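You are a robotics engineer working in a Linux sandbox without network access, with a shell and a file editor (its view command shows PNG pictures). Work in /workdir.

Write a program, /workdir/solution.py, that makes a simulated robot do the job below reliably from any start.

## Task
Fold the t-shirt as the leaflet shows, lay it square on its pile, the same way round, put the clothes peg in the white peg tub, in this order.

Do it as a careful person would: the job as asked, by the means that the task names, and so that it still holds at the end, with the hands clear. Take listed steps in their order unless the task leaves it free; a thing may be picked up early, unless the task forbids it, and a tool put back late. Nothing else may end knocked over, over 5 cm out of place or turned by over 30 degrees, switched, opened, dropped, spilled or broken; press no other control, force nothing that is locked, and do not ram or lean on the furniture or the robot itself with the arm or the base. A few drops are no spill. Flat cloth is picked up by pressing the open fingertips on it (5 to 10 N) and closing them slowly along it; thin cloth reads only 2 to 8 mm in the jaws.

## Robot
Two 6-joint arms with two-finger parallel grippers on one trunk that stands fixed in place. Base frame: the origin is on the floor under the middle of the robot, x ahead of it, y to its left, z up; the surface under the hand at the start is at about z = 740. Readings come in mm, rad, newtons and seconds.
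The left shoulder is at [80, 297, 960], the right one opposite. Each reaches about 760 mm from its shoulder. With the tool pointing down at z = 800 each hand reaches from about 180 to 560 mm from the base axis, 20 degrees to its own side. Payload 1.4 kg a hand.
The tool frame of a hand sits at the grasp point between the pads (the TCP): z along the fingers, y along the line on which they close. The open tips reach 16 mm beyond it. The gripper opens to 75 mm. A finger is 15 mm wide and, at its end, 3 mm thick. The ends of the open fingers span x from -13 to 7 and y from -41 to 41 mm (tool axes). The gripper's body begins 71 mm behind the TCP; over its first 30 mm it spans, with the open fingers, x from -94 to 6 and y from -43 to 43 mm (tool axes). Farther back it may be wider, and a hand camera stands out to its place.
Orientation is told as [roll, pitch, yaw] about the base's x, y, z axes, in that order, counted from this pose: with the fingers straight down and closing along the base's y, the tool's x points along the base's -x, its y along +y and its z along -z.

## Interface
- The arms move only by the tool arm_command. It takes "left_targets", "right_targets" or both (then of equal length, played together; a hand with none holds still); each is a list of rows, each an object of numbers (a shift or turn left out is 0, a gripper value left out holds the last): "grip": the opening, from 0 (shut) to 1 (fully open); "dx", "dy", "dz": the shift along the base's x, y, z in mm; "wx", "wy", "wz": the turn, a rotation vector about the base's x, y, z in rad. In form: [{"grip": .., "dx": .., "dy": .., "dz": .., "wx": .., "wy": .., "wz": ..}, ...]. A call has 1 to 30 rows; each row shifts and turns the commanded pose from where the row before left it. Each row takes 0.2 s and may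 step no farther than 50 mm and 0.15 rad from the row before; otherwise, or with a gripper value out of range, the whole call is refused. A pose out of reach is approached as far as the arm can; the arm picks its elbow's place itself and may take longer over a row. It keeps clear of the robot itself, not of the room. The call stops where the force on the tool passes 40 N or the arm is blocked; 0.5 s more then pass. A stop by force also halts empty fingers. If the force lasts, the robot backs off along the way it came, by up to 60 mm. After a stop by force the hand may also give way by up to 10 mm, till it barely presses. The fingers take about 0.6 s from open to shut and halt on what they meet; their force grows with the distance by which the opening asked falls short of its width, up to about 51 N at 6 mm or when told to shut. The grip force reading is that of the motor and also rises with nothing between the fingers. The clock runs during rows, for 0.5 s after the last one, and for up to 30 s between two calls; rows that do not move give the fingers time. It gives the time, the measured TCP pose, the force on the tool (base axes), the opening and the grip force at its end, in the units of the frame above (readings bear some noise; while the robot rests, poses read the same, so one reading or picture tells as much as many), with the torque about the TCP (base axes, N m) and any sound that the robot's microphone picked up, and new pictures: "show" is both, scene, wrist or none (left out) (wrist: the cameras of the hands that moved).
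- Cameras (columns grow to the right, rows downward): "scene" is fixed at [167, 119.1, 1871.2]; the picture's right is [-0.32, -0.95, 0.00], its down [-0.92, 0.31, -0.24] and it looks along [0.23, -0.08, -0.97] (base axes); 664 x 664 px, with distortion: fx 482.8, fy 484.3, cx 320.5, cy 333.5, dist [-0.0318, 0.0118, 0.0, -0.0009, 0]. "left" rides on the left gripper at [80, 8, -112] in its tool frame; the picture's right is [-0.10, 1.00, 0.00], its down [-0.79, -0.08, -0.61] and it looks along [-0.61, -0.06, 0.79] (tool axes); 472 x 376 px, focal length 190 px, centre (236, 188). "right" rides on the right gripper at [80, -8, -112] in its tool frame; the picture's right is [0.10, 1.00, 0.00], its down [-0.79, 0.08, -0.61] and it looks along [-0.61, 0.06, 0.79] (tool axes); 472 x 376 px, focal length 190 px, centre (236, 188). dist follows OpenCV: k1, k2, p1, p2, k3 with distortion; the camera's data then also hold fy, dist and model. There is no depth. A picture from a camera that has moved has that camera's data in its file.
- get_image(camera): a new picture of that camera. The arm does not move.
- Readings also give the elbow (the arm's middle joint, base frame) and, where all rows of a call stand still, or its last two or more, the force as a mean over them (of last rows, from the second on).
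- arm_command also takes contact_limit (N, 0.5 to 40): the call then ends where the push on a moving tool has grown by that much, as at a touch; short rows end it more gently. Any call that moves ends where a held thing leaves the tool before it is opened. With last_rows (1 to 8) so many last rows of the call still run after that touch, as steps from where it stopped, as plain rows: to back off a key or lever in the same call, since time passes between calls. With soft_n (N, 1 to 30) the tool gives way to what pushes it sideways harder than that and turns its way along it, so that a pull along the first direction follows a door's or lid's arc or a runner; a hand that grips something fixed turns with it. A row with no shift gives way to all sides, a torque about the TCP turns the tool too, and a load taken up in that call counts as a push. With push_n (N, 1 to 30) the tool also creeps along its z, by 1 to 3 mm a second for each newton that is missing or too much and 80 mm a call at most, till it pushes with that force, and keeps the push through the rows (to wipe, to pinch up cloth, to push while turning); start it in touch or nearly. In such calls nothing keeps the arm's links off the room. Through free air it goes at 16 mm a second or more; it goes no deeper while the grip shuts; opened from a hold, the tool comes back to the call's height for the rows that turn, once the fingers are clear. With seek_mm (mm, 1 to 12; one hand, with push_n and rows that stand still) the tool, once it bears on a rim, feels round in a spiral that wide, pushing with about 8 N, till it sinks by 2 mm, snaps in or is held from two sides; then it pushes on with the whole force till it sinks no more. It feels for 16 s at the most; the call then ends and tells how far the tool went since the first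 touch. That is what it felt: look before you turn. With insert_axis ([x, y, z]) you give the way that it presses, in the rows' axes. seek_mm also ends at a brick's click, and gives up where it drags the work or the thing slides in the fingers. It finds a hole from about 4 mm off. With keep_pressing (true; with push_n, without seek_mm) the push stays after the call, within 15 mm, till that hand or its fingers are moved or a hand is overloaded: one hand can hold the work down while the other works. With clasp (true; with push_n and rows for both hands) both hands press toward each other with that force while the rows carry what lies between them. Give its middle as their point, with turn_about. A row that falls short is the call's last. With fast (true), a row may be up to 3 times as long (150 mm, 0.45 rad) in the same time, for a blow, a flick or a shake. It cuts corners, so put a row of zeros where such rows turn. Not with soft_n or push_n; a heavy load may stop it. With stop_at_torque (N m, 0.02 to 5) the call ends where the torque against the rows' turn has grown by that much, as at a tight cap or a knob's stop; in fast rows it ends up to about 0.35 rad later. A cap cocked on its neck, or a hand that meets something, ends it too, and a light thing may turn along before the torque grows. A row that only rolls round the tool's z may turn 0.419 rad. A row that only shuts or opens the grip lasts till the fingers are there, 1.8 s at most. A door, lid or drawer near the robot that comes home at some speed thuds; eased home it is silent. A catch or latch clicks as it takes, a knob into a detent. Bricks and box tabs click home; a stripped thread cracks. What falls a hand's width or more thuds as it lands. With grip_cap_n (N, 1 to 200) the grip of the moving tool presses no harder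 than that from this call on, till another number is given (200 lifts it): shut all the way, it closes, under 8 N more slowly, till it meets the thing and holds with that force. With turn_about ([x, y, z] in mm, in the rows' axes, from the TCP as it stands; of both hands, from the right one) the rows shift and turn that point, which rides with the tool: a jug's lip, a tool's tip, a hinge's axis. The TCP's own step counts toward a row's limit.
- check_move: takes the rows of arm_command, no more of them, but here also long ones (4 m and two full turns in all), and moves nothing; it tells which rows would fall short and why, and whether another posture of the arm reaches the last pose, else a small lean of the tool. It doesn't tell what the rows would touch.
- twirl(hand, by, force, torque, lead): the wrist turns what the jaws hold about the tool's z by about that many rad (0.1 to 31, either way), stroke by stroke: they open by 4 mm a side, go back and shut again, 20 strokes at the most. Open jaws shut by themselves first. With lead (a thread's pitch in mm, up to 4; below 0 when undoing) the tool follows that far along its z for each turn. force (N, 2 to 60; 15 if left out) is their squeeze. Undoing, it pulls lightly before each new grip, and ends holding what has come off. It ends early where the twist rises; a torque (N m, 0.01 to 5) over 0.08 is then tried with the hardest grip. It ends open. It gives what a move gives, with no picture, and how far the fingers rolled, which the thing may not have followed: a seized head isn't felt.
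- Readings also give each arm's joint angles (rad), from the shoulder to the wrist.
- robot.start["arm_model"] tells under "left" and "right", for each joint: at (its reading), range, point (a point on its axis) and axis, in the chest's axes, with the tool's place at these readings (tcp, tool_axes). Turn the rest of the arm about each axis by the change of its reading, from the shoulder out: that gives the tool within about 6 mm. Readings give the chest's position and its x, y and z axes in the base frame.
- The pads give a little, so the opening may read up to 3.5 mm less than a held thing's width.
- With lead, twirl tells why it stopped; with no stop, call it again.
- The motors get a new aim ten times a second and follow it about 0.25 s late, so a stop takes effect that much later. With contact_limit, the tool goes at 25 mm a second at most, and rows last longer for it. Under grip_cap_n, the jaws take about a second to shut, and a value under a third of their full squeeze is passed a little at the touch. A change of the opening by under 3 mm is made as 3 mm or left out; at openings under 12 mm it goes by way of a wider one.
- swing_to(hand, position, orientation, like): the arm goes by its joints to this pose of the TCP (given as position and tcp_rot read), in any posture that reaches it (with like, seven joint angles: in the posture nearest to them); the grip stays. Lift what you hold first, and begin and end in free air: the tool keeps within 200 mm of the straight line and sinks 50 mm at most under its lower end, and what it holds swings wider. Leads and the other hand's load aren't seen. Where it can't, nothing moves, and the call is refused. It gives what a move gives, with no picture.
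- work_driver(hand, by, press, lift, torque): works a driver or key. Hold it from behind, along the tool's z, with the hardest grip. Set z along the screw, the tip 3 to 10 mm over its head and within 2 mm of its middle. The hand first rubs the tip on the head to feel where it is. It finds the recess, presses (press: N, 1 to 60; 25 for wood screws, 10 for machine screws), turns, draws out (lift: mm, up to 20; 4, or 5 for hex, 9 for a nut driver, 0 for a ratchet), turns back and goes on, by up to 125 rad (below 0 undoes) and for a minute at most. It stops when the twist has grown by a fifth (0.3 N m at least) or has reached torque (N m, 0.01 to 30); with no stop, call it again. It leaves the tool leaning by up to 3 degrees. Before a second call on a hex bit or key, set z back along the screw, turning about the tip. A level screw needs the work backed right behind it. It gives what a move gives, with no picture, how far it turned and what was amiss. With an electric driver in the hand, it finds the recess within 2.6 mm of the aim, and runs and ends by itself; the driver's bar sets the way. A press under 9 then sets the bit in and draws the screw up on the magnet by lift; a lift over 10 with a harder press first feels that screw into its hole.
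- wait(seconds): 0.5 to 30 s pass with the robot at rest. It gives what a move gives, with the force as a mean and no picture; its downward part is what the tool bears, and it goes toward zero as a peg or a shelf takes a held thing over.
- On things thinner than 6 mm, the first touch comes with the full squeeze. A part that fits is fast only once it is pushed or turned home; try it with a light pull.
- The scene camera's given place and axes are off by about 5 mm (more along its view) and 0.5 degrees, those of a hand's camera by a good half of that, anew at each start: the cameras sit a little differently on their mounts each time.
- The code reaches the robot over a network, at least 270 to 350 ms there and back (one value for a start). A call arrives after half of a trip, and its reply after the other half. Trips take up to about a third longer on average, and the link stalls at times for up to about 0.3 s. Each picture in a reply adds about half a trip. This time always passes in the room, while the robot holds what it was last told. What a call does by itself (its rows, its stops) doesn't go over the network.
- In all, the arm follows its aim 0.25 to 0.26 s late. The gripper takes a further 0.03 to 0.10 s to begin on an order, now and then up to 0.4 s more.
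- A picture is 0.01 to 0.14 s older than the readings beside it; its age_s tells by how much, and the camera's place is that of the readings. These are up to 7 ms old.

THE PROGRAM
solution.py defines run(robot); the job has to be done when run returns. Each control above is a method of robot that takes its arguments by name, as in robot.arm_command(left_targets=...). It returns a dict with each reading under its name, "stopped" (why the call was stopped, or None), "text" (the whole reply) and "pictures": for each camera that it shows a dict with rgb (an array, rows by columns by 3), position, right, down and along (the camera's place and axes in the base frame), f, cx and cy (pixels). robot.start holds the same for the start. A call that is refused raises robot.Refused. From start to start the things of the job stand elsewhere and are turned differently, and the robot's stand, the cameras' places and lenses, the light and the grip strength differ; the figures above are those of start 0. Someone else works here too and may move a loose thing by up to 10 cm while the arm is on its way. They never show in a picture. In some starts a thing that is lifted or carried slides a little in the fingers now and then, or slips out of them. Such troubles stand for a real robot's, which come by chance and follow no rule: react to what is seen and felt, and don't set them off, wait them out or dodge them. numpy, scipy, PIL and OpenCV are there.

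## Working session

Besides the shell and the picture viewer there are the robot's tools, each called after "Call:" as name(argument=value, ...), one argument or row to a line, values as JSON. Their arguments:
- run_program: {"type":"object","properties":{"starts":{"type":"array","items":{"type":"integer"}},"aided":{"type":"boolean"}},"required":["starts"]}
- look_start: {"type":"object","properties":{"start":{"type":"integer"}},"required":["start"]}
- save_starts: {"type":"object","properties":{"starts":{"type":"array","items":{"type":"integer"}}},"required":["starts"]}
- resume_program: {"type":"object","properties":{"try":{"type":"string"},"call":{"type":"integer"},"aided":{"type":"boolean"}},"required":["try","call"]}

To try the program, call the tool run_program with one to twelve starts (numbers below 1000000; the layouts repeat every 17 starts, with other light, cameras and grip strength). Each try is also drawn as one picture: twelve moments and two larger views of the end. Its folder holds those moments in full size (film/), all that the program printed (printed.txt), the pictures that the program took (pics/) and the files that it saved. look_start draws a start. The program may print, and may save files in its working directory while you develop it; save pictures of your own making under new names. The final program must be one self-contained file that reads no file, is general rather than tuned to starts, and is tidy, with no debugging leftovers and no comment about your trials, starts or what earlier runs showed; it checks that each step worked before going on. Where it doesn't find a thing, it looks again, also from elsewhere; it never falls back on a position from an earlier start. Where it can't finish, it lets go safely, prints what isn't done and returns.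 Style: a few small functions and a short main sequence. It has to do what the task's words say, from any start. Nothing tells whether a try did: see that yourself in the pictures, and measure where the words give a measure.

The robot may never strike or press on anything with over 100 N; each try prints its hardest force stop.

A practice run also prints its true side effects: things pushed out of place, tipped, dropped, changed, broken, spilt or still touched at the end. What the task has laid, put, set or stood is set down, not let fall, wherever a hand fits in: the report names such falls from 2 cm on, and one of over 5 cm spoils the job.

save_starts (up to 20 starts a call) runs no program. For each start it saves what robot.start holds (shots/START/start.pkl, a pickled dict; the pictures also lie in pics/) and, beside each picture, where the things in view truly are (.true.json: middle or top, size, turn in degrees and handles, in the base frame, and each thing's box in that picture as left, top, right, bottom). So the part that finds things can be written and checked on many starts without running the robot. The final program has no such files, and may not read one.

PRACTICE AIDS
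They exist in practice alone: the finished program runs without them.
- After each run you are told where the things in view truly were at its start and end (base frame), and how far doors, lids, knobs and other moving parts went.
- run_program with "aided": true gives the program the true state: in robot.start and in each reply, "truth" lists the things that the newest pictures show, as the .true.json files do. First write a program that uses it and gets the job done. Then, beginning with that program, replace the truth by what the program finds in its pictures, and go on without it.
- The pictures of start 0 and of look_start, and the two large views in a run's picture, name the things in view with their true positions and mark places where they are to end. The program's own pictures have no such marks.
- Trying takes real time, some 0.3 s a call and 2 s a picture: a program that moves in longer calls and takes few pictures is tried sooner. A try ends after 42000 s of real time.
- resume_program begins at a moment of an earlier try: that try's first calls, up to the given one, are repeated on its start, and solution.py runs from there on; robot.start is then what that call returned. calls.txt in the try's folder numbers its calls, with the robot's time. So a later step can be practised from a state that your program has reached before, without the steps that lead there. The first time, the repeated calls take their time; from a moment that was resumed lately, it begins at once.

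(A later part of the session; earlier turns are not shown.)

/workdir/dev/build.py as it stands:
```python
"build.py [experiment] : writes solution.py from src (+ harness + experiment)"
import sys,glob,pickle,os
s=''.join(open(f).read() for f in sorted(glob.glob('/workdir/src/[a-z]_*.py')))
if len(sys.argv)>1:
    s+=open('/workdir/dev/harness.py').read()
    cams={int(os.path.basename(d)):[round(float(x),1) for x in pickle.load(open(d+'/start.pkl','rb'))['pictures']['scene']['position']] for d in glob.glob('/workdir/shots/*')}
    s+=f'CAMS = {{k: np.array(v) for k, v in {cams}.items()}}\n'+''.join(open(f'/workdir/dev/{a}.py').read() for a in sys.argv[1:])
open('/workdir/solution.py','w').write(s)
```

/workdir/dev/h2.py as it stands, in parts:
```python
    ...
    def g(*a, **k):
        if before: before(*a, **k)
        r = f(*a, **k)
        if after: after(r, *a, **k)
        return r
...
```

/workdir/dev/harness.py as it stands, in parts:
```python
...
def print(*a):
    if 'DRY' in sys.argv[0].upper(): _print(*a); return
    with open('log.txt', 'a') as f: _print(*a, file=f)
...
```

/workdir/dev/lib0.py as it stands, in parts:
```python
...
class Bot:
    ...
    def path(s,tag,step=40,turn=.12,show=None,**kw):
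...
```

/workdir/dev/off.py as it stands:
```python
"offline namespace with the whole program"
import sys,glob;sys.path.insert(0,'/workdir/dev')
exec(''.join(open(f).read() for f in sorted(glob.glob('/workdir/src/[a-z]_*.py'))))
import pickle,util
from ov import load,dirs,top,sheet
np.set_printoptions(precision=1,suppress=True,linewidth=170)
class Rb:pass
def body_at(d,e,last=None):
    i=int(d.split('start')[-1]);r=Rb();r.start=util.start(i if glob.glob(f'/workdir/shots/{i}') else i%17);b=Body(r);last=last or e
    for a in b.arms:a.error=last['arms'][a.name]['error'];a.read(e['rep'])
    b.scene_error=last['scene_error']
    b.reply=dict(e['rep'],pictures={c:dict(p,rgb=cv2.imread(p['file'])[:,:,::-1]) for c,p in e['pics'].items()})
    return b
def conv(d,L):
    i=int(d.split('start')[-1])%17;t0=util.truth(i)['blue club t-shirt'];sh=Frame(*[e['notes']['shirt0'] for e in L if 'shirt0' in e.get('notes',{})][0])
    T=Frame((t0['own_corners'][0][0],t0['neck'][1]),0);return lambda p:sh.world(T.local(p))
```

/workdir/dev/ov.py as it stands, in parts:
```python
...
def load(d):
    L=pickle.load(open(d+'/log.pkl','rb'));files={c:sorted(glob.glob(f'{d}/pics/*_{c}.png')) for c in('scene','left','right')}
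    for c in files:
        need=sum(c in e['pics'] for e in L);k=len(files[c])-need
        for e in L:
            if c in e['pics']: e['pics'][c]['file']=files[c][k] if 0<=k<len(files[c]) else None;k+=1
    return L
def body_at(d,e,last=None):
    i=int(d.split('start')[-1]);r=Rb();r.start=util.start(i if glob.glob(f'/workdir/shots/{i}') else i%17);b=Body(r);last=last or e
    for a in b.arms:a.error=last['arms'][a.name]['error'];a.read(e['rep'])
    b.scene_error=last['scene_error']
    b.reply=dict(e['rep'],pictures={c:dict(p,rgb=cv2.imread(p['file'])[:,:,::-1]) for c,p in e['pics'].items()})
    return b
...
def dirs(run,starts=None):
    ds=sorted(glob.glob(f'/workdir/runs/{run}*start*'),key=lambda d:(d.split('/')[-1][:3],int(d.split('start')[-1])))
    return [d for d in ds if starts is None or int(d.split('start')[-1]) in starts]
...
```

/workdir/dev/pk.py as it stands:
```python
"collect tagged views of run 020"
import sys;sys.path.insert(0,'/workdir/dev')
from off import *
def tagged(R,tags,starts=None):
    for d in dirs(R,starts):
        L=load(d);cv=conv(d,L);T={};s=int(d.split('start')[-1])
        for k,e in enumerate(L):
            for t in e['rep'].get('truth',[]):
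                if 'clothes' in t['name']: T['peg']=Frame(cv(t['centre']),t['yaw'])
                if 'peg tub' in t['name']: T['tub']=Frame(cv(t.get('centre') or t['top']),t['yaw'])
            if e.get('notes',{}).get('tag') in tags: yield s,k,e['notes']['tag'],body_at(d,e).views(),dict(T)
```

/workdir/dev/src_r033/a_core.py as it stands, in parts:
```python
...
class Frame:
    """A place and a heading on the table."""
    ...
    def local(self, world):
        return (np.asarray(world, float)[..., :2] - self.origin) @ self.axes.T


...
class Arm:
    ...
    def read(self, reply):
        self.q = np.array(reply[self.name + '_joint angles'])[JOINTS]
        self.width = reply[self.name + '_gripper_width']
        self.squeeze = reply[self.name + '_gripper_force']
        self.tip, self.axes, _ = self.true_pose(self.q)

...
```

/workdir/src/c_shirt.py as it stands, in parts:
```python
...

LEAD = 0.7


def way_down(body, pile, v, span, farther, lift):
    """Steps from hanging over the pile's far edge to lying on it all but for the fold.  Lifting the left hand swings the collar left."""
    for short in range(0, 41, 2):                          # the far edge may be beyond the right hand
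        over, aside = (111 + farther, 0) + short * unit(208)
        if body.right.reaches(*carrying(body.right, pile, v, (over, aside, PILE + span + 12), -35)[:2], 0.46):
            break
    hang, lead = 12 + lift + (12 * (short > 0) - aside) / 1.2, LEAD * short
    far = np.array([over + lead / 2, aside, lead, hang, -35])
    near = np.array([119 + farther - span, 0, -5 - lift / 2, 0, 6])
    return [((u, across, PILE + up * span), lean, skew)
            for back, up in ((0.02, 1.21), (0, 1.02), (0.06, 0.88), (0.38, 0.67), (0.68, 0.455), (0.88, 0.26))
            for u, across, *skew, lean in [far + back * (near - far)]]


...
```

```bash
cd /workdir; cat dev/fin.py dev/so.py dev/pl.py dev/x14.py; ls dev
```

```text
"fin.py R: the laid shirts from above (check_laid views) with the pile's true box"
import sys;sys.path.insert(0,'/workdir/dev')
from pk import *
ims=[]
for d in dirs(sys.argv[1],eval(sys.argv[2]) if len(sys.argv)>2 else None):
    L=load(d);K=[k for k,e in enumerate(L) if 'offsets' in e.get('notes',{}) and e['who']=='travel'];F=[e['notes']['pilefit'] for e in L if 'pilefit' in e.get('notes',{})]
    if not K: continue
    pile=Frame(*F[0][:2])
    for k in K[0]-1,K[0]:
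        v=body_at(d,L[k]).views()[0];im=top(v,pile,(-160,160),(-150,150),1.0,PILE+15)
        cv2.rectangle(im,(150-107,160-122),(150+107,160+122),(0,0,255));cv2.putText(im,d.split('start')[-1],(3,18),0,.6,(0,0,255),2);ims.append(im)
sheet(ims,6)
"so.py R: side profiles of the laid shirts"
import sys;sys.path.insert(0,'/workdir/dev')
from pk import *
US = np.arange(-105, 106, 15)
def prof(views, fr):
    p, n = outline_of(views, 10, PILE + 4); p = fr.local(p); n = n @ fr.axes.T
    return np.array([[np.median(s * p[m, 1]) if (m := (s * n[:, 1] > .6) & (abs(p[:, 0] - u) < 8) & (abs(s * p[:, 1] - 105) < 45)).sum() > 2 else np.nan for u in US] for s in (1, -1)])
for R in sys.argv[1:]:
  A=[]
  for d in dirs(R):
    L=load(d);N=lambda t:[k for k,e in enumerate(L) if t in e.get('notes',{})]
    K=[k for k in N('offsets') if L[k]['who']=='travel']
    if not K: continue
    k=K[0];z=prof([v for e in L[k-1:k+1] for v in body_at(d,e).views()],Frame(*L[N('pilefit')[0]]['notes']['pilefit'][:2]));A.append(z)
    print(d[-4:],'lays',len(N('offsets'))-1,'median',np.nanmedian(z,1).round(),'max',np.nanmax(z,1).round(),'out',(np.nanmax(z,1)-np.nanmedian(z,1)).round(),'at',US[np.nanargmax(z,1)],'near',z[:,1].round())
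  print(np.nanmean(A,0).round())
import sys;sys.path.insert(0,'/workdir/dev')
from pk import *
A=[]
for R in sys.argv[1:]:
  for d in dirs(R):
    L=load(d);K=[k for k,e in enumerate(L) if e.get('notes',{}).get('offsets') is not None]
    F=[k for k in K if L[k]['who']=='travel'];Y=[k for k in K if L[k]['who']!='travel']
    if not F or not Y: continue
    pile=Frame(*[e['notes']['pilefit'] for e in L if 'pilefit' in e.get('notes',{})][0][:2])
    k=Y[-1];b0=body_at(d,L[k]);b1=body_at(d,L[k+2])
    t0=np.array([pile.local(a.tip) for a in b0.arms]);t1=np.array([pile.local(a.tip) for a in b1.arms])
    o,f=np.array(L[k]['notes']['offsets']),np.array(L[F[0]]['notes']['offsets'])
    s=int(d.split('start')[-1])
    A.append([o[0],f[0],t0[:,0].mean(),t1[:,0].mean(),o[1],f[1],t1[:,1].mean(),t1[0,0]-t1[1,0]])
    print(R,s,'lay',s%17,'beyond %3.0f -> %3.0f | hands u %4.0f -> %4.0f | aside %3.0f -> %3.0f | hands v %3.0f skew %3.0f'%tuple(A[-1]),'pull %3.0f moved %3.0f'%(A[-1][2]-A[-1][3],o[0]-f[0]))
A=np.array(A);print(A.mean(0).round(1),A.std(0).round(1))
X=np.c_[np.ones(len(A)),A[:,0],A[:,2]-A[:,3],A[:,2]];c=np.linalg.lstsq(X,A[:,1],rcond=None)[0];print(c.round(2),(A[:,1]-X@c).std().round(1))
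_run14 = run
def run(robot):
    global LEAD, stow_peg
    s = which(robot)
    LEAD = 1.2 if s in (5018, 5052, 5086, 5120, 5021, 5028) else 0.6
    print('variant', s, LEAD)
    stow_peg = lambda body: None
    _run14(robot)
a_core_r012.py
air.py
air2.py
b_cloth_r012.py
bl.py
bl2.py
build.py
cal.pkl
dr.sh
dry.py
e1.py
e2.py
ed.py
fin.py
fit0.py
fit1.py
fit2.py
fit3.py
fit4.py
fit5.py
flt.awk
fr2.py
fric.py
h2.py
harness.py
hl.py
hp.py
hq.py
hue.pkl
hue.py
intub.py
k5.py
k6.py
kin.py
ld.py
lg.py
lg2.pkl
lg2.py
lib0.py
lib4.py
lp.py
lt.py
mk2.py
mkstate.py
moved.py
off.py
ov.py
ov2.py
pa.py
pegtest.py
pk.py
pl.py
pr.py
pr2.py
pv.py
pw.py
q1.py
raw.py
rs.py
sd.py
seq.py
sh.py
sheet.py
so.py
sq.py
src_r018
src_r019
src_r021
src_r022
src_r031
src_r032
src_r033
st.py
states.py
sv.py
t.py
tab.py
tcal.py
tk.py
tr.py
util.py
wd.py
wp.py
x1.py
x10.py
x11.py
x12.py
x13.py
x14.py
x2.py
x3.py
x4.py
x5.py
x6.py
x7.py
x8.py
x9.py
```

```bash
cd /workdir; for d in runs/035_*; do echo "== $d $(( ${d##*start} % 17 ))"; grep -E "variant|offsets|on pile|!!" $d/log.txt | cut -c1-190; done; python dev/pl.py 033 035 2>&1 | grep -v "WARN\|Warn\|nanm"
```

```text
== runs/035_start5001 3
variant 5001 0.6
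    !! stopped in row 3 (left hand): the held thing left the tool; the commanded pose is now the measured one
   offsets [29.5  6.2  4. ]
   offsets [ 2.8 -4.3  2. ]
   on pile laid middle [ -3.1 -17.9] corners [-123.   92. -121. -109.  106. -117.  126.   63.] top 819.0 neck [116.9   4.1] fit [ 3.6 -2.1]
== runs/035_start5004 6
variant 5004 0.6
   offsets [ 27.3 -27.3  -4. ]
   offsets [ 42.6 -12.5   0. ]
   offsets [ 18.6 -11.7   0. ]
   on pile laid middle [ 6.5 -6.2] corners [ 125.  100. -108.   87. -110.  -98.  120. -113.] top 814.0 neck [130.   -3.5] fit [ 3.3 -2.1]
== runs/035_start5011 13
variant 5011 0.6
   offsets [29.8  0.1  4. ]
   offsets [11.6  0.6  2. ]
   on pile laid middle [ 6.1 -3.8] corners [-110.   92. -112. -102.  125.  -96.  121.   90.] top 819.0 neck [124.8   8.4] fit [1.  1.3]
== runs/035_start5018 3
variant 5018 1.2
    !! stopped in row 3 (left hand): the held thing left the tool; the commanded pose is now the measured one
   offsets None
   offsets [10.2  0.7  4. ]
   on pile laid middle [ 0.9 -3.2] corners [-118.   90. -117. -107.  124.  -87.  115.   91.] top 815.0 neck [123.8   7.3] fit [ 2.7 -2.1]
== runs/035_start5021 6
variant 5021 1.2
   offsets [ 33.  -46.2 -12. ]
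   offsets [ 46.9 -20.5  -2. ]
   offsets [ 48.4 -22.   -2. ]
   offsets [ 12.3 -22.2  -2. ]
   on pile laid middle [ 1.  -7.3] corners [ 117.  105. -107.   88. -118.  -97.  113. -125.] top 817.0 neck [127.6 -12.5] fit [ 0.7 -2.6]
== runs/035_start5028 13
variant 5028 1.2
   offsets [ 28.5 -20.2  -6. ]
   offsets [31.3 -1.3  4. ]
   offsets [16.3 -8.3  0. ]
   on pile laid middle [ 7.4 -3.2] corners [-102.   95. -107. -102.  118. -124.  120.  117.] top 815.0 neck [132.2  -2.4] fit [-0.1  0.8]
== runs/035_start5035 3
variant 5035 0.6
   offsets [25.3  6.2  8. ]
   offsets [  1.6 -10.4   2. ]
   on pile laid middle [-7.5 -6.8] corners [-120.   90. -123. -100.  105. -106.  108.   90.] top 821.0 neck [113.1  -2.1] fit [-0.9  0.6]
== runs/035_start5052 3
variant 5052 1.2
   offsets [32.5 22.  14. ]
   offsets [31.1  9.5  8. ]
   offsets [11.6 -0.9  2. ]
   on pile laid middle [ 1.7 -5.4] corners [-113.  101. -119. -100.  117. -116.  121.   93.] top 816.0 neck [126.7   9.4] fit [2.5 1.5]
== runs/035_start5069 3
variant 5069 0.6
   offsets [ 28.7 -20.   -4. ]
   offsets [ 27. -17.  -4.]
   offsets [25.1 -3.3  0. ]
   offsets [  6.  -13.5  -2. ]
   on pile laid middle [-8.3 -5.5] corners [-120.   94. -122.  -95.  103. -108.  106.   88.] top 820.0 neck [121.2  -4.8] fit [2.  1.3]
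== runs/035_start5086 3
variant 5086 1.2
   offsets [ 28.4 -10.8   0. ]
   offsets [ 8.9 -7.   2. ]
   on pile laid middle [ 1.4 -4.2] corners [-112.   89. -116.  -98.  121. -103.  113.   95.] top 815.0 neck [123.    1.3] fit [1.9 0.2]
== runs/035_start5103 3
variant 5103 0.6
   offsets [ 22.6 -20.3  -4. ]
   offsets [ 22.6 -21.9  -6. ]
   offsets [ 26.9 -15.6  -4. ]
   offsets [  4.4 -12.   -2. ]
   on pile laid middle [-9.1  1.7] corners [-116.  107. -119.  -93.   93. -101.  106.   94.] top 821.0 neck [114.4  -9. ] fit [1.3 0.9]
== runs/035_start5120 3
variant 5120 1.2
   offsets [ 19.8 -25.   -4. ]
   offsets [ 21.1 -21.9  -4. ]
   offsets [ 31.3 -14.   -4. ]
   offsets [  7.7 -17.7   0. ]
   on pile laid middle [-5.4 -9.4] corners [-116.   86. -121. -102.  103. -117.  112.   96.] top 816.0 neck [125.3  -6.6] fit [ 0.1 -1.2]
033 4013 lay 1 beyond  11 ->   7 | hands u  -53 ->  -67 | aside  -1 ->   3 | hands v   4 skew -12 pull  14 moved   4
033 4015 lay 3 beyond  22 ->  -5 | hands u  -57 ->  -81 | aside   3 ->  -1 | hands v  -1 skew  -8 pull  25 moved  27
033 4017 lay 5 beyond  30 ->   3 | hands u  -53 ->  -83 | aside  10 ->   3 | hands v   1 skew  -8 pull  30 moved  27
033 4018 lay 6 beyond  31 ->  10 | hands u  -56 ->  -82 | aside  -8 ->  -8 | hands v   1 skew -18 pull  26 moved  21
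033 4019 lay 7 beyond  34 ->   1 | hands u  -52 ->  -82 | aside  -3 ->  -7 | hands v   1 skew -13 pull  31 moved  33
033 4020 lay 8 beyond  38 ->   4 | hands u  -54 ->  -86 | aside  -5 ->  -1 | hands v   2 skew -17 pull  32 moved  34
033 4022 lay 10 beyond  19 ->  10 | hands u  -59 ->  -80 | aside   8 ->   7 | hands v   2 skew  -8 pull  20 moved   9
033 4023 lay 11 beyond  32 ->   2 | hands u  -52 ->  -84 | aside  -6 ->  -5 | hands v   0 skew  -7 pull  32 moved  30
033 4024 lay 12 beyond  17 ->  -1 | hands u  -57 ->  -78 | aside   9 ->  -1 | hands v   1 skew -12 pull  21 moved  18
033 4027 lay 15 beyond  34 ->   8 | hands u  -53 ->  -84 | aside  -5 ->  -1 | hands v   6 skew -13 pull  31 moved  26
033 4028 lay 16 beyond  28 ->   6 | hands u  -57 ->  -82 | aside   0 ->  -3 | hands v   2 skew -12 pull  24 moved  23
033 4032 lay 3 beyond  21 ->  12 | hands u  -67 ->  -81 | aside -10 ->  -9 | hands v  -0 skew -15 pull  14 moved   9
035 5001 lay 3 beyond  29 ->   3 | hands u  -61 ->  -83 | aside   6 ->  -4 | hands v   0 skew  -5 pull  22 moved  27
035 5004 lay 6 beyond  43 ->  19 | hands u  -57 ->  -87 | aside -13 -> -12 | hands v  -1 skew -22 pull  30 moved  24
035 5011 lay 13 beyond  30 ->  12 | hands u  -58 ->  -83 | aside   0 ->   1 | hands v  -1 skew  -8 pull  25 moved  18
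035 5021 lay 6 beyond  48 ->  12 | hands u  -52 ->  -84 | aside -22 -> -22 | hands v   3 skew -10 pull  33 moved  36
035 5028 lay 13 beyond  31 ->  16 | hands u  -54 ->  -83 | aside  -1 ->  -8 | hands v   0 skew -10 pull  29 moved  15
035 5035 lay 3 beyond  25 ->   2 | hands u  -56 ->  -80 | aside   6 -> -10 | hands v   2 skew  -6 pull  24 moved  24
035 5052 lay 3 beyond  31 ->  12 | hands u  -56 ->  -82 | aside   9 ->  -1 | hands v   2 skew   7 pull  26 moved  19
035 5069 lay 3 beyond  25 ->   6 | hands u  -56 ->  -80 | aside  -3 -> -13 | hands v   3 skew -14 pull  24 moved  19
035 5086 lay 3 beyond  28 ->   9 | hands u  -60 ->  -81 | aside -11 ->  -7 | hands v   4 skew  -8 pull  20 moved  20
035 5103 lay 3 beyond  27 ->   4 | hands u  -56 ->  -81 | aside -16 -> -12 | hands v   4 skew -16 pull  24 moved  23
035 5120 lay 3 beyond  31 ->   8 | hands u  -60 ->  -81 | aside -14 -> -18 | hands v   3 skew -16 pull  22 moved  24
[ 29.    6.9 -56.4 -81.5  -2.8  -5.7   1.8 -10.8] [7.9 5.5 3.6 3.7 8.6 6.9 1.8 5.6]
[17.5  0.8 -1.   0.1] 4.4
```

```bash
cd /workdir; cat dev/pk.py | head -40; cat > dev/sr.py <<'E'
import sys;sys.path.insert(0,'/workdir/dev')
from pk import *
for R in sys.argv[1:]:
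  for d in dirs(R):
    L=load(d);K=[k for k,e in enumerate(L) if 'offsets' in e.get('notes',{}) and e['who']!='travel']
    if not K: continue
    pile=Frame(*[e['notes']['pilefit'] for e in L if 'pilefit' in e.get('notes',{})][0][:2])
    k=K[0];b=body_at(d,L[k-1]);g=np.array([np.r_[pile.local(L[k-1]['arms'][n]['goal'][0]),L[k-1]['arms'][n]['goal'][0][2]] for n in ('left','right')])
    t=np.array([np.r_[pile.local(a.tip),a.tip[2]] for a in b.arms])
    s=int(d.split('start')[-1])
    print(R,s,s%17,'mid',g.mean(0)[:2].round(),'skew',(g[0]-g[1])[[0,2]].round(),'miss',(t-g).round().ravel(),[None if L[k]['notes']['offsets'] is None else np.round(L[k]['notes']['offsets']).tolist() for k in K])
E
python dev/sr.py 031 032 033 035 2>&1 | grep -v "WARN\|Warn\|nanm"
```

```text
"collect tagged views of run 020"
import sys;sys.path.insert(0,'/workdir/dev')
from off import *
def tagged(R,tags,starts=None):
    for d in dirs(R,starts):
        L=load(d);cv=conv(d,L);T={};s=int(d.split('start')[-1])
        for k,e in enumerate(L):
            for t in e['rep'].get('truth',[]):
                if 'clothes' in t['name']: T['peg']=Frame(cv(t['centre']),t['yaw'])
                if 'peg tub' in t['name']: T['tub']=Frame(cv(t.get('centre') or t['top']),t['yaw'])
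            if e.get('notes',{}).get('tag') in tags: yield s,k,e['notes']['tag'],body_at(d,e).views(),dict(T)
031 2007 1 mid [107.   0.] skew [-0. 12.] miss [ -1.  -1. -11.   1.   3.  -3.] [[31.0, -16.0, -4.0], [24.0, -5.0, 0.0]]
031 2008 2 mid [107.   0.] skew [-0. 12.] miss [-2. -1. -4.  2.  3. -0.] [[35.0, -14.0, -4.0]]
031 2009 3 mid [ 73. -18.] skew [-0. 37.] miss [ -1.  -9. -11.  -7.  -2.  -4.] [[37.0, -6.0, 2.0]]
031 2012 6 mid [ 81. -14.] skew [-0. 33.] miss [ -1. -10.  -2.  -7.   2.   9.] [[26.0, -1.0, 4.0]]
031 2013 7 mid [107.  -0.] skew [-0. 12.] miss [ -3.  -2. -16.  -1.   4.   9.] [[28.0, -4.0, 0.0]]
031 2014 8 mid [107.  -0.] skew [-0. 12.] miss [ 1. -3. -7. -5. -0. -9.] [[31.0, -9.0, 2.0]]
031 2015 9 mid [107.  -0.] skew [-0. 12.] miss [-1. -0. -9. -5.  3. -3.] [[33.0, -14.0, -2.0]]
031 2017 11 mid [107.   0.] skew [-0. 12.] miss [-2. -1. -4. -3.  5. -0.] [[34.0, -13.0, -2.0]]
031 2018 12 mid [107.   0.] skew [-0. 12.] miss [ 1. -3. -5. -4.  3. -2.] [[23.0, -1.0, 2.0]]
031 2019 13 mid [93. -7.] skew [-0. 28.] miss [-1. -8. -8. -6.  4.  7.] [[21.0, -5.0, 2.0]]
031 2020 14 mid [107.   0.] skew [-0. 12.] miss [-1. -6.  6. -5.  4.  5.] [[38.0, -12.0, -2.0]]
031 2022 16 mid [107.   0.] skew [-0. 12.] miss [-2. -0. -9. -5.  2.  8.] [[34.0, -21.0, -4.0], [35.0, -10.0, 0.0]]
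032 3009 0 mid [107.   0.] skew [-0. 12.] miss [-1. -3. -4. -3.  0. 12.] [[38.0, -11.0, 0.0]]
032 3011 2 mid [107.   0.] skew [-0. 12.] miss [ 3. -3. -8. -1.  2. -4.] [[27.0, -11.0, 0.0]]
032 3012 3 mid [ 72. -18.] skew [-0. 37.] miss [  2. -10.  -4. -12.   2.   9.] [[25.0, -3.0, 4.0]]
032 3013 4 mid [107.   0.] skew [-0. 12.] miss [ -2.  -3. -10.  -2.   4.   4.] [[23.0, 1.0, 4.0]]
032 3014 5 mid [107.   0.] skew [-0. 12.] miss [-2. -1.  2. -4.  4.  1.] [[27.0, -16.0, -4.0], [24.0, -10.0, -4.0]]
032 3015 6 mid [93. -7.] skew [-0. 28.] miss [  3. -11.   2.  -5.   2.   8.] [[23.0, -20.0, -4.0], [23.0, -9.0, 0.0]]
032 3018 9 mid [107.   0.] skew [-0. 12.] miss [-7.  0. -5. -2.  3. -7.] [[41.0, 4.0, 8.0]]
032 3019 10 mid [107.   0.] skew [-0. 12.] miss [-2. -5. -4. -2. -1.  6.] [[29.0, 9.0, 8.0]]
032 3020 11 mid [107.  -0.] skew [-0. 12.] miss [-3. -1. -8. -5.  3.  3.] [[34.0, -13.0, -4.0]]
032 3022 13 mid [ 86. -11.] skew [-0. 31.] miss [-2. -5. -2. -6.  2. -3.] [[19.0, -16.0, -2.0], [21.0, -11.0, 0.0]]
032 3023 14 mid [106.  -1.] skew [-0. 22.] miss [-1. -9. -0. -9.  7. -4.] [[27.0, -5.0, 4.0]]
032 3024 15 mid [107.   0.] skew [-0. 12.] miss [-2. -4. -9.  1.  1. -8.] [[24.0, -1.0, 0.0]]
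033 4013 1 mid [107.  -0.] skew [-0. 12.] miss [  1.   3. -11.  -5.   5.  -2.] [[11.0, -1.0, 2.0]]
033 4015 3 mid [ 73. -18.] skew [-0. 37.] miss [ 1. -6. -7. -8.  4.  8.] [[22.0, 3.0, 4.0]]
033 4017 5 mid [107.  -0.] skew [-0. 12.] miss [-2.  2. -4. -2.  7.  2.] [[30.0, 10.0, 12.0]]
033 4018 6 mid [ 88. -10.] skew [-0. 30.] miss [-5. -9. -2. -8.  3. -4.] [[31.0, -8.0, 2.0]]
033 4019 7 mid [107.   0.] skew [-0. 12.] miss [ -2.  -2. -10.  -2.   3.   1.] [[34.0, -3.0, 4.0]]
033 4020 8 mid [107.   0.] skew [-0. 12.] miss [ 0. -2. -8. -4.  4. -5.] [[38.0, -5.0, 2.0]]
033 4022 10 mid [107.   0.] skew [-0. 12.] miss [-3. -3. -3. -3.  3. -1.] [[19.0, 8.0, 8.0]]
033 4023 11 mid [107.   0.] skew [-0. 12.] miss [ -4.  -1.  -9. -10.   2.   4.] [[32.0, -6.0, -2.0]]
033 4024 12 mid [107.   0.] skew [-0. 12.] miss [ 1. -2. -1. -3.  4.  9.] [[17.0, 9.0, 8.0]]
033 4027 15 mid [107.  -0.] skew [-0. 12.] miss [ 3.  1. -5.  3.  5. -1.] [[34.0, -5.0, 4.0]]
033 4028 16 mid [107.   0.] skew [-0. 12.] miss [  2.  -1. -10.  -3.   1.  -2.] [[28.0, 0.0, 0.0]]
033 4032 3 mid [ 72. -18.] skew [-0. 37.] miss [  2. -10.  -5.  -7.   4.   7.] [[24.0, -16.0, -2.0], [21.0, -10.0, -2.0]]
035 5001 3 mid [ 84. -18.] skew [23. 37.] miss [ -2. -10. -21.  -4.   4.   7.] [[29.0, 6.0, 4.0]]
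035 5004 6 mid [ 90. -14.] skew [18. 33.] miss [-4. -8. -2. -5.  5.  5.] [[27.0, -27.0, -4.0], [43.0, -13.0, 0.0]]
035 5011 13 mid [ 92. -12.] skew [15. 32.] miss [-3. -8. -8. -3.  1. 11.] [[30.0, 0.0, 4.0]]
035 5018 3 mid [ 96. -18.] skew [47. 37.] miss [ -5. -22.  -1.  -4.  -4.  10.] [None]
035 5021 6 mid [ 98. -15.] skew [38. 34.] miss [ -6. -13.   3.  -1.  -0.  12.] [[33.0, -46.0, -12.0], [47.0, -20.0, -2.0], [48.0, -22.0, -2.0]]
035 5028 13 mid [103.  -6.] skew [16. 27.] miss [-2. -8. -6. -8.  1. -3.] [[28.0, -20.0, -6.0], [31.0, -1.0, 4.0]]
035 5035 3 mid [ 84. -18.] skew [23. 37.] miss [ -3.  -9. -13.  -4.   3.   1.] [[25.0, 6.0, 8.0]]
035 5052 3 mid [ 96. -18.] skew [47. 37.] miss [ -6. -10.  -8.  -3.  -3.  11.] [[32.0, 22.0, 14.0], [31.0, 9.0, 8.0]]
035 5069 3 mid [ 84. -18.] skew [23. 37.] miss [ -5. -14.  -4.  -6.  -9.  15.] [[29.0, -20.0, -4.0], [27.0, -17.0, -4.0], [25.0, -3.0, 0.0]]
035 5086 3 mid [ 96. -18.] skew [47. 37.] miss [ -3. -18.  -4.   2.  -4.  18.] [[28.0, -11.0, 0.0]]
035 5103 3 mid [ 84. -18.] skew [23. 37.] miss [ -5. -18.  -5.  -5.  -4.   7.] [[23.0, -20.0, -4.0], [23.0, -22.0, -6.0], [27.0, -16.0, -4.0]]
035 5120 3 mid [ 96. -18.] skew [47. 37.] miss [ -6. -20.  -6.  -3.  -5.  14.] [[20.0, -25.0, -4.0], [21.0, -22.0, -4.0], [31.0, -14.0, -4.0]]
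```

```bash
cd /workdir; for s in 5001 5018; do grep -B9 -A16 "held thing" runs/035_start$s/log.txt | cut -c1-170; echo; done; grep -l "held thing" runs/03[1-3]*/log.txt
```

```text
 53 hover     t=161.1 T=94663 r tip [296.9 -31.8 787.6] miss [-1.  -0.4 -0.4] F [0.7, 0.3, 3.1] w 35.5 0.0 
 54 hover     t=162.8 T=94667 l tip [300.9 106.6 775.5] miss [-0.3  2.   0.5] F [1.5, 1.3, 3.2] w 35.0 0.0 
 54 hover     t=162.8 T=94667 r tip [297.8 -31.5 774.1] miss [-0.2 -0.1 -0.9] F [-0.8, 0.7, 4.1] w 35.5 0.0 
 55 press     t=165.1 T=94705 l tip [294.  109.5 738.2] miss [-7.2  4.9 -4.1] F [1.5, 1.4, 11.4] w 35.0 0.1 
 55 press     t=165.1 T=94705 r tip [295.9 -35.  741.1] miss [-2.1 -3.6 -1.2] F [-0.8, -0.6, 14.7] w 35.5 0.1 
 56 pinch     t=168.1 T=94798 l tip [307.3 103.9 738.3] miss [-11.7  -0.3  -4.1] F [-6.6, 0.6, 10.4] w 0.0 37.5 
 56 pinch     t=168.1 T=94798 r tip [310.2 -27.5 741.2] miss [-5.6  4.3 -1.1] F [-7.2, -1.0, 7.9] w 4.8 6.9 
 57 pinch_end t=170.3 T=94869 l tip [315.5  99.  755.8] miss [0. 0. 0.] F [-0.1, 0.1, -0.3] w 0.0 37.2 NOT OK
 57 pinch_end t=170.3 T=94869 r tip [314.2 -25.3 757.5] miss [0. 0. 0.] F [-0.1, -0.2, -0.3] w 4.5 6.3 NOT OK
    !! stopped in row 3 (left hand): the held thing left the tool; the commanded pose is now the measured one
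 58 let_go    t=172.8 T=94951 l tip [310.7  92.7 844.7] miss [10.2 -6.6  8.8] F [-0.8, 0.7, -2.6] w 29.8 0.1 
 59 travel    t=174.7 T=95008 l tip [299.4 109.  839.2] miss [-2.9  4.4 -3.8] F [-5.7, 2.7, -0.7] w 41.8 0.0 
 60 hover     t=176.8 T=95078 l tip [303.1 106.2 786.6] miss [ 0.9  1.6 -1.4] F [-0.2, -1.6, 2.4] w 41.8 0.1 
 61 hover     t=178.4 T=95136 l tip [301.8 105.4 774.8] miss [-0.5  0.8 -0.2] F [-0.3, -0.5, 3.8] w 41.8 0.0 
 62 press     t=180.8 T=95220 l tip [297.6 110.7 738.8] miss [-4.7  6.1 -3.5] F [-1.1, -0.6, 8.7] w 41.8 0.1 
 63 pinch     t=183.9 T=95349 l tip [312.2 105.4 737.8] miss [-10.8   1.3  -4.6] F [-7.0, 1.3, 8.5] w 2.7 9.3 
 64 pinch_end t=185.2 T=95395 l tip [323.2  98.6 754.6] miss [ 0.2 -5.5  2.3] F [-1.1, -1.5, -4.1] w 2.6 9.1 
 65 fold_hem  t=189.6 T=95543 l tip [380.5 111.2 888.9] miss [-1.3  1.5 -1.1] F [-6.4, 1.5, -2.0] w 2.6 8.9 
 65 fold_hem  t=189.6 T=95543 r tip [373.4 -42.7 884. ] miss [-4.8 -2.4 -6. ] F [-7.6, -2.1, -2.0] w 4.5 6.5 
 66 fold_hem  t=193.0 T=95668 l tip [497.4  89.7 767.1] miss [ 0.5 -2.7  3.1] F [-10.9, 2.6, 1.0] w 2.6 9.0 
 66 fold_hem  t=193.0 T=95668 r tip [496.5 -55.7 767.1] miss [5.1 2.  3.1] F [-9.9, -1.6, 1.6] w 4.6 6.2 
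 67 let_go    t=196.0 T=95749 l tip [547.   90.5 841.2] miss [ 0.2  1.4 -2.8] F [4.7, -1.1, -0.2] w 30.4 0.0 
 67 let_go    t=196.0 T=95749 r tip [544.3 -62.6 840. ] miss [ 3.1 -1.8 -4. ] F [-8.6, -1.6, -2.1] w 29.8 0.1 
 68 travel    t=201.0 T=95761 l tip [333.6 159.5 948.7] miss [-0.7  1.5 -1.3] F [4.5, -0.6, 0.3] w 75.0 0.1 
 68 travel    t=201.0 T=95761 r tip [ 333.9 -113.4  952.4] miss [-0.4 -1.5  2.4] F [6.5, 2.4, 1.4] w 74.9 0.1 
 69 travel    t=203.7 T=95768 l tip [446.6 156.9 948.7] miss [ 2.3 -1.2 -1.3] F [-10.4, 3.0, -4.3] w 75.0 0.0 

 53 hover     t=162.1 T=94805 r tip [297.9 -23.3 787. ] miss [-1.   1.3 -1. ] F [1.1, 0.1, 3.2] w 35.2 0.2 
 54 hover     t=163.7 T=94809 l tip [304.4 108.4 774.8] miss [-1.2 -0.2 -0.2] F [-0.3, 0.9, 3.2] w 35.5 0.1 
 54 hover     t=163.7 T=94809 r tip [299.5 -26.7 774.6] miss [ 0.6 -2.  -0.4] F [-1.4, 1.5, 3.4] w 35.2 0.0 
 55 press     t=166.1 T=94850 l tip [302.  112.3 740.8] miss [-3.5  3.8 -1.5] F [1.6, 0.1, 11.6] w 35.4 0.1 
 55 press     t=166.1 T=94850 r tip [296.9 -27.3 744. ] miss [-2.  -2.6  1.7] F [-0.5, -3.5, 17.7] w 35.0 0.1 
 56 pinch     t=169.0 T=94963 l tip [315.7 106.2 739.8] miss [-7.6 -1.4 -2.6] F [-6.7, 2.1, 8.0] w 0.0 39.5 
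 56 pinch     t=169.0 T=94963 r tip [313.3 -18.8 743. ] miss [-3.4  6.8  0.6] F [-6.8, -2.3, 7.6] w 3.2 50.7 
 57 pinch_end t=171.1 T=95038 l tip [327.2 100.5 759.3] miss [0. 0. 0.] F [0.7, -0.6, -0.4] w 0.0 39.0 NOT OK
 57 pinch_end t=171.1 T=95038 r tip [316.1 -18.6 755.6] miss [0. 0. 0.] F [0.0, -0.1, -0.5] w 3.2 51.1 NOT OK
    !! stopped in row 3 (left hand): the held thing left the tool; the commanded pose is now the measured one
 58 let_go    t=173.6 T=95117 l tip [322.2  93.5 847.7] miss [10.  -7.7  8.4] F [-0.7, 0.9, -2.3] w 29.9 0.1 
 59 travel    t=174.9 T=95156 l tip [308.2 109.4 841.1] miss [ 1.7  1.  -1.9] F [-3.8, 0.8, -1.4] w 41.0 0.0 
 60 hover     t=177.0 T=95223 l tip [306.5 109.6 786.3] miss [-0.1  1.2 -1.7] F [0.8, 0.7, 2.7] w 41.0 0.1 
 61 hover     t=178.6 T=95276 l tip [306.6 108.  775.4] miss [ 0.  -0.5  0.4] F [0.0, -1.5, 3.4] w 41.0 0.1 
 62 press     t=180.9 T=95350 l tip [301.6 113.  740. ] miss [-5.   4.6 -2.4] F [0.3, -0.2, 10.8] w 41.0 0.0 
 63 pinch     t=184.0 T=95460 l tip [313.7 107.7 739.1] miss [-13.6   0.3  -3.2] F [-7.4, 1.4, 9.9] w 2.6 13.0 
 64 pinch_end t=185.3 T=95500 l tip [326.7 102.6 755.2] miss [-0.6 -4.8  2.9] F [-1.4, -1.0, -4.0] w 2.6 12.8 
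 65 fold_hem  t=189.6 T=95642 l tip [381.6 112.9 886. ] miss [-2.   1.3 -4. ] F [-6.6, 2.2, -1.2] w 2.4 12.5 
 65 fold_hem  t=189.6 T=95642 r tip [375.8 -39.5 883.7] miss [-0.4 -4.  -6.3] F [-6.2, -2.0, -1.7] w 3.2 50.9 
 66 fold_hem  t=193.0 T=95768 l tip [496.4 101.2 769.2] miss [ 2.3 -0.3  5.2] F [-8.8, 1.9, 1.4] w 2.6 12.6 
 66 fold_hem  t=193.0 T=95768 r tip [491.5 -41.3 770. ] miss [2.5 4.5 6. ] F [-10.8, -2.3, 1.4] w 3.2 51.4 
 67 let_go    t=196.2 T=95847 l tip [548.5  96.8 836.8] miss [ 4.5 -1.6 -7.2] F [7.6, -3.4, 1.3] w 29.9 0.0 
 67 let_go    t=196.2 T=95847 r tip [538.3 -51.4 842.2] miss [-0.6 -2.6 -1.8] F [0.4, 1.0, -3.1] w 29.9 0.0 
 68 travel    t=201.0 T=95857 l tip [329.7 167.4 952.6] miss [-2.1 -1.1  2.6] F [6.7, -2.0, 1.4] w 75.0 0.0 
 68 travel    t=201.0 T=95857 r tip [ 332.3 -102.4  951. ] miss [ 0.5 -0.9  1. ] F [7.9, 3.3, 1.7] w 75.0 0.0 
 69 travel    t=203.7 T=95862 l tip [441.4 169.3 947.1] miss [-0.3  0.8 -2.9] F [-11.1, 2.5, -3.4] w 75.0 0.1 

runs/031_start2012/log.txt
runs/032_start3012/log.txt
runs/032_start3019/log.txt
```

```bash
cd /workdir; python - <<'E'
p='src/c_shirt.py';s=open(p).read()
s=s.replace('''LEAD = 0.7


def way_down(body, pile, v, span, farther, lift):
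    """Steps from hanging over the pile's far edge to lying on it all but for the fold.  Lifting the left hand swings the collar left."""
    for short in range(0, 41, 2):                          # the far edge may be beyond the right hand
''','''def way_down(body, pile, v, span, farther, lift):
    """Steps from hanging over the pile's far edge to lying on it all but for the fold.

    Where the right hand falls well short of that edge, the left one leads.  Lifting the left hand swings the collar left.
    """
    for short in range(0, 41, 2):
''')
s=s.replace('''    hang, lead = 12 + lift + (12 * (short > 0) - aside) / 1.2, LEAD * short
''','''    lead = 3 * max(short - 25, 0)
    hang = 12 + lift + (12 * (short > 0) - aside) / 1.2 + lead / 8
''')
open(p,'w').write(s)
E
diff src/c_shirt.py dev/src_r033/c_shirt.py; for f in a_core b_cloth d_peg e_main; do diff src/$f.py dev/src_r033/$f.py; done
python dev/build.py h2 x10; cat dev/dr.sh; dev/dr.sh 0 5018 2>&1 | tail -12 | cut -c1-160
```

```text
264,268c264,265
<     """Steps from hanging over the pile's far edge to lying on it all but for the fold.
< 
<     Where the right hand falls well short of that edge, the left one leads.  Lifting the left hand swings the collar left.
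<     """
<     for short in range(0, 41, 2):
---
>     """Steps from hanging over the pile's far edge to lying on it all but for the fold.  Lifting the left hand swings the collar left."""
>     for short in range(0, 41, 2):                          # the far edge may be beyond the right hand
272,278c269,271
<     lead = 3 * max(short - 25, 0)
<     hang = 12 + lift + (12 * (short > 0) - aside) / 1.2 + lead / 8
<     far = np.array([over + lead / 2, aside, lead, hang, -35])
<     near = np.array([119 + farther - span, 0, -5 - lift / 2, 0, 6])
<     return [((u, across, PILE + up * span), lean, skew)
<             for back, up in ((0.02, 1.21), (0, 1.02), (0.06, 0.88), (0.38, 0.67), (0.68, 0.455), (0.88, 0.26))
<             for u, across, *skew, lean in [far + back * (near - far)]]
---
>     near, hang = 119 + farther - span, 12 + lift + (12 * (short > 0) - aside) / 1.2
>     return [((over + back * (near - over), (1 - back) * aside, PILE + up * span), 41 * back - 35, (-back * (5 + lift / 2), (1 - back) * hang))
>             for back, up in ((0.02, 1.21), (0, 1.02), (0.06, 0.88), (0.38, 0.67), (0.68, 0.455), (0.88, 0.26))]
#!/bin/bash
python /workdir/dev/dry.py "$@" 2>&1 | awk '/==|!!!|short|   q|REFUSED|Error|Trace|pack|strip|File|not done/{print;next} {split($0,a,"miss \\[");split(a[2],b,"]");n=split(b[1],c," ");m=0;for(i=1;i<=n;i++){v=c[i]<0?-c[i]:c[i];if(v>m)m=v}; if(m>6&&$2!="pinch"&&$2!="press"&&$2!="scoop"&&$2!="shove")print}' | cut -c1-170
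   q peg set (np.float64(406.96465182751797), np.float64(8.028745165697268), np.float64(-179.99662322188166)) [407.    8.1 760.9] tub (584.0, 408.0, -105.0)
   q peg set (np.float64(587.4950612848587), np.float64(403.7309226743743), np.float64(-103.98565066883472)) [583.5 404.7 763.6] tub (584.0, 408.0, -105.0)
== time 329.9
== start 5018
   strip [462.4  80.9] 0.0 [481.  197.6]
   strip [525.3  10.5] -0.0 [481.4 197.4]
   pack [451.7  11.5] 0.1 [229.7 197.6]
184 swivel    t=189.4 T=929 l tip [445.   14.1 737.4] miss [ -6.6   2.6 -10.6] F [0, 0, 0] w 75.0 0 
   pack [361.6  16.2] -17.1 [228.  197.5]
   q peg set (np.float64(407.33438099548096), np.float64(8.234052072491801), np.float64(-179.9922379326363)) [407.3   8.3 761.3] tub (632.0, 454.0, -82.0)
   q peg set (np.float64(641.1537140609332), np.float64(452.56902034556396), np.float64(-79.89067534782127)) [634.8 451.4 762.5] tub (632.0, 454.0, -82.0)
== time 338.0
```

```bash
cd /workdir; python dev/build.py; python -m pyflakes solution.py 2>&1 | head; python -c "import ast;ast.parse(open('solution.py').read())"; wc -l solution.py; grep -n "print(\|open(" solution.py; cp -r src dev/src_r036
```

```text
python3.13: No module named pyflakes
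1169 solution.py
1139:        print('Not done: the t-shirt lies on its pile, but not square.')
1168:        print(f'Not done: {", ".join(left_to_do)} ({trouble}).')
```

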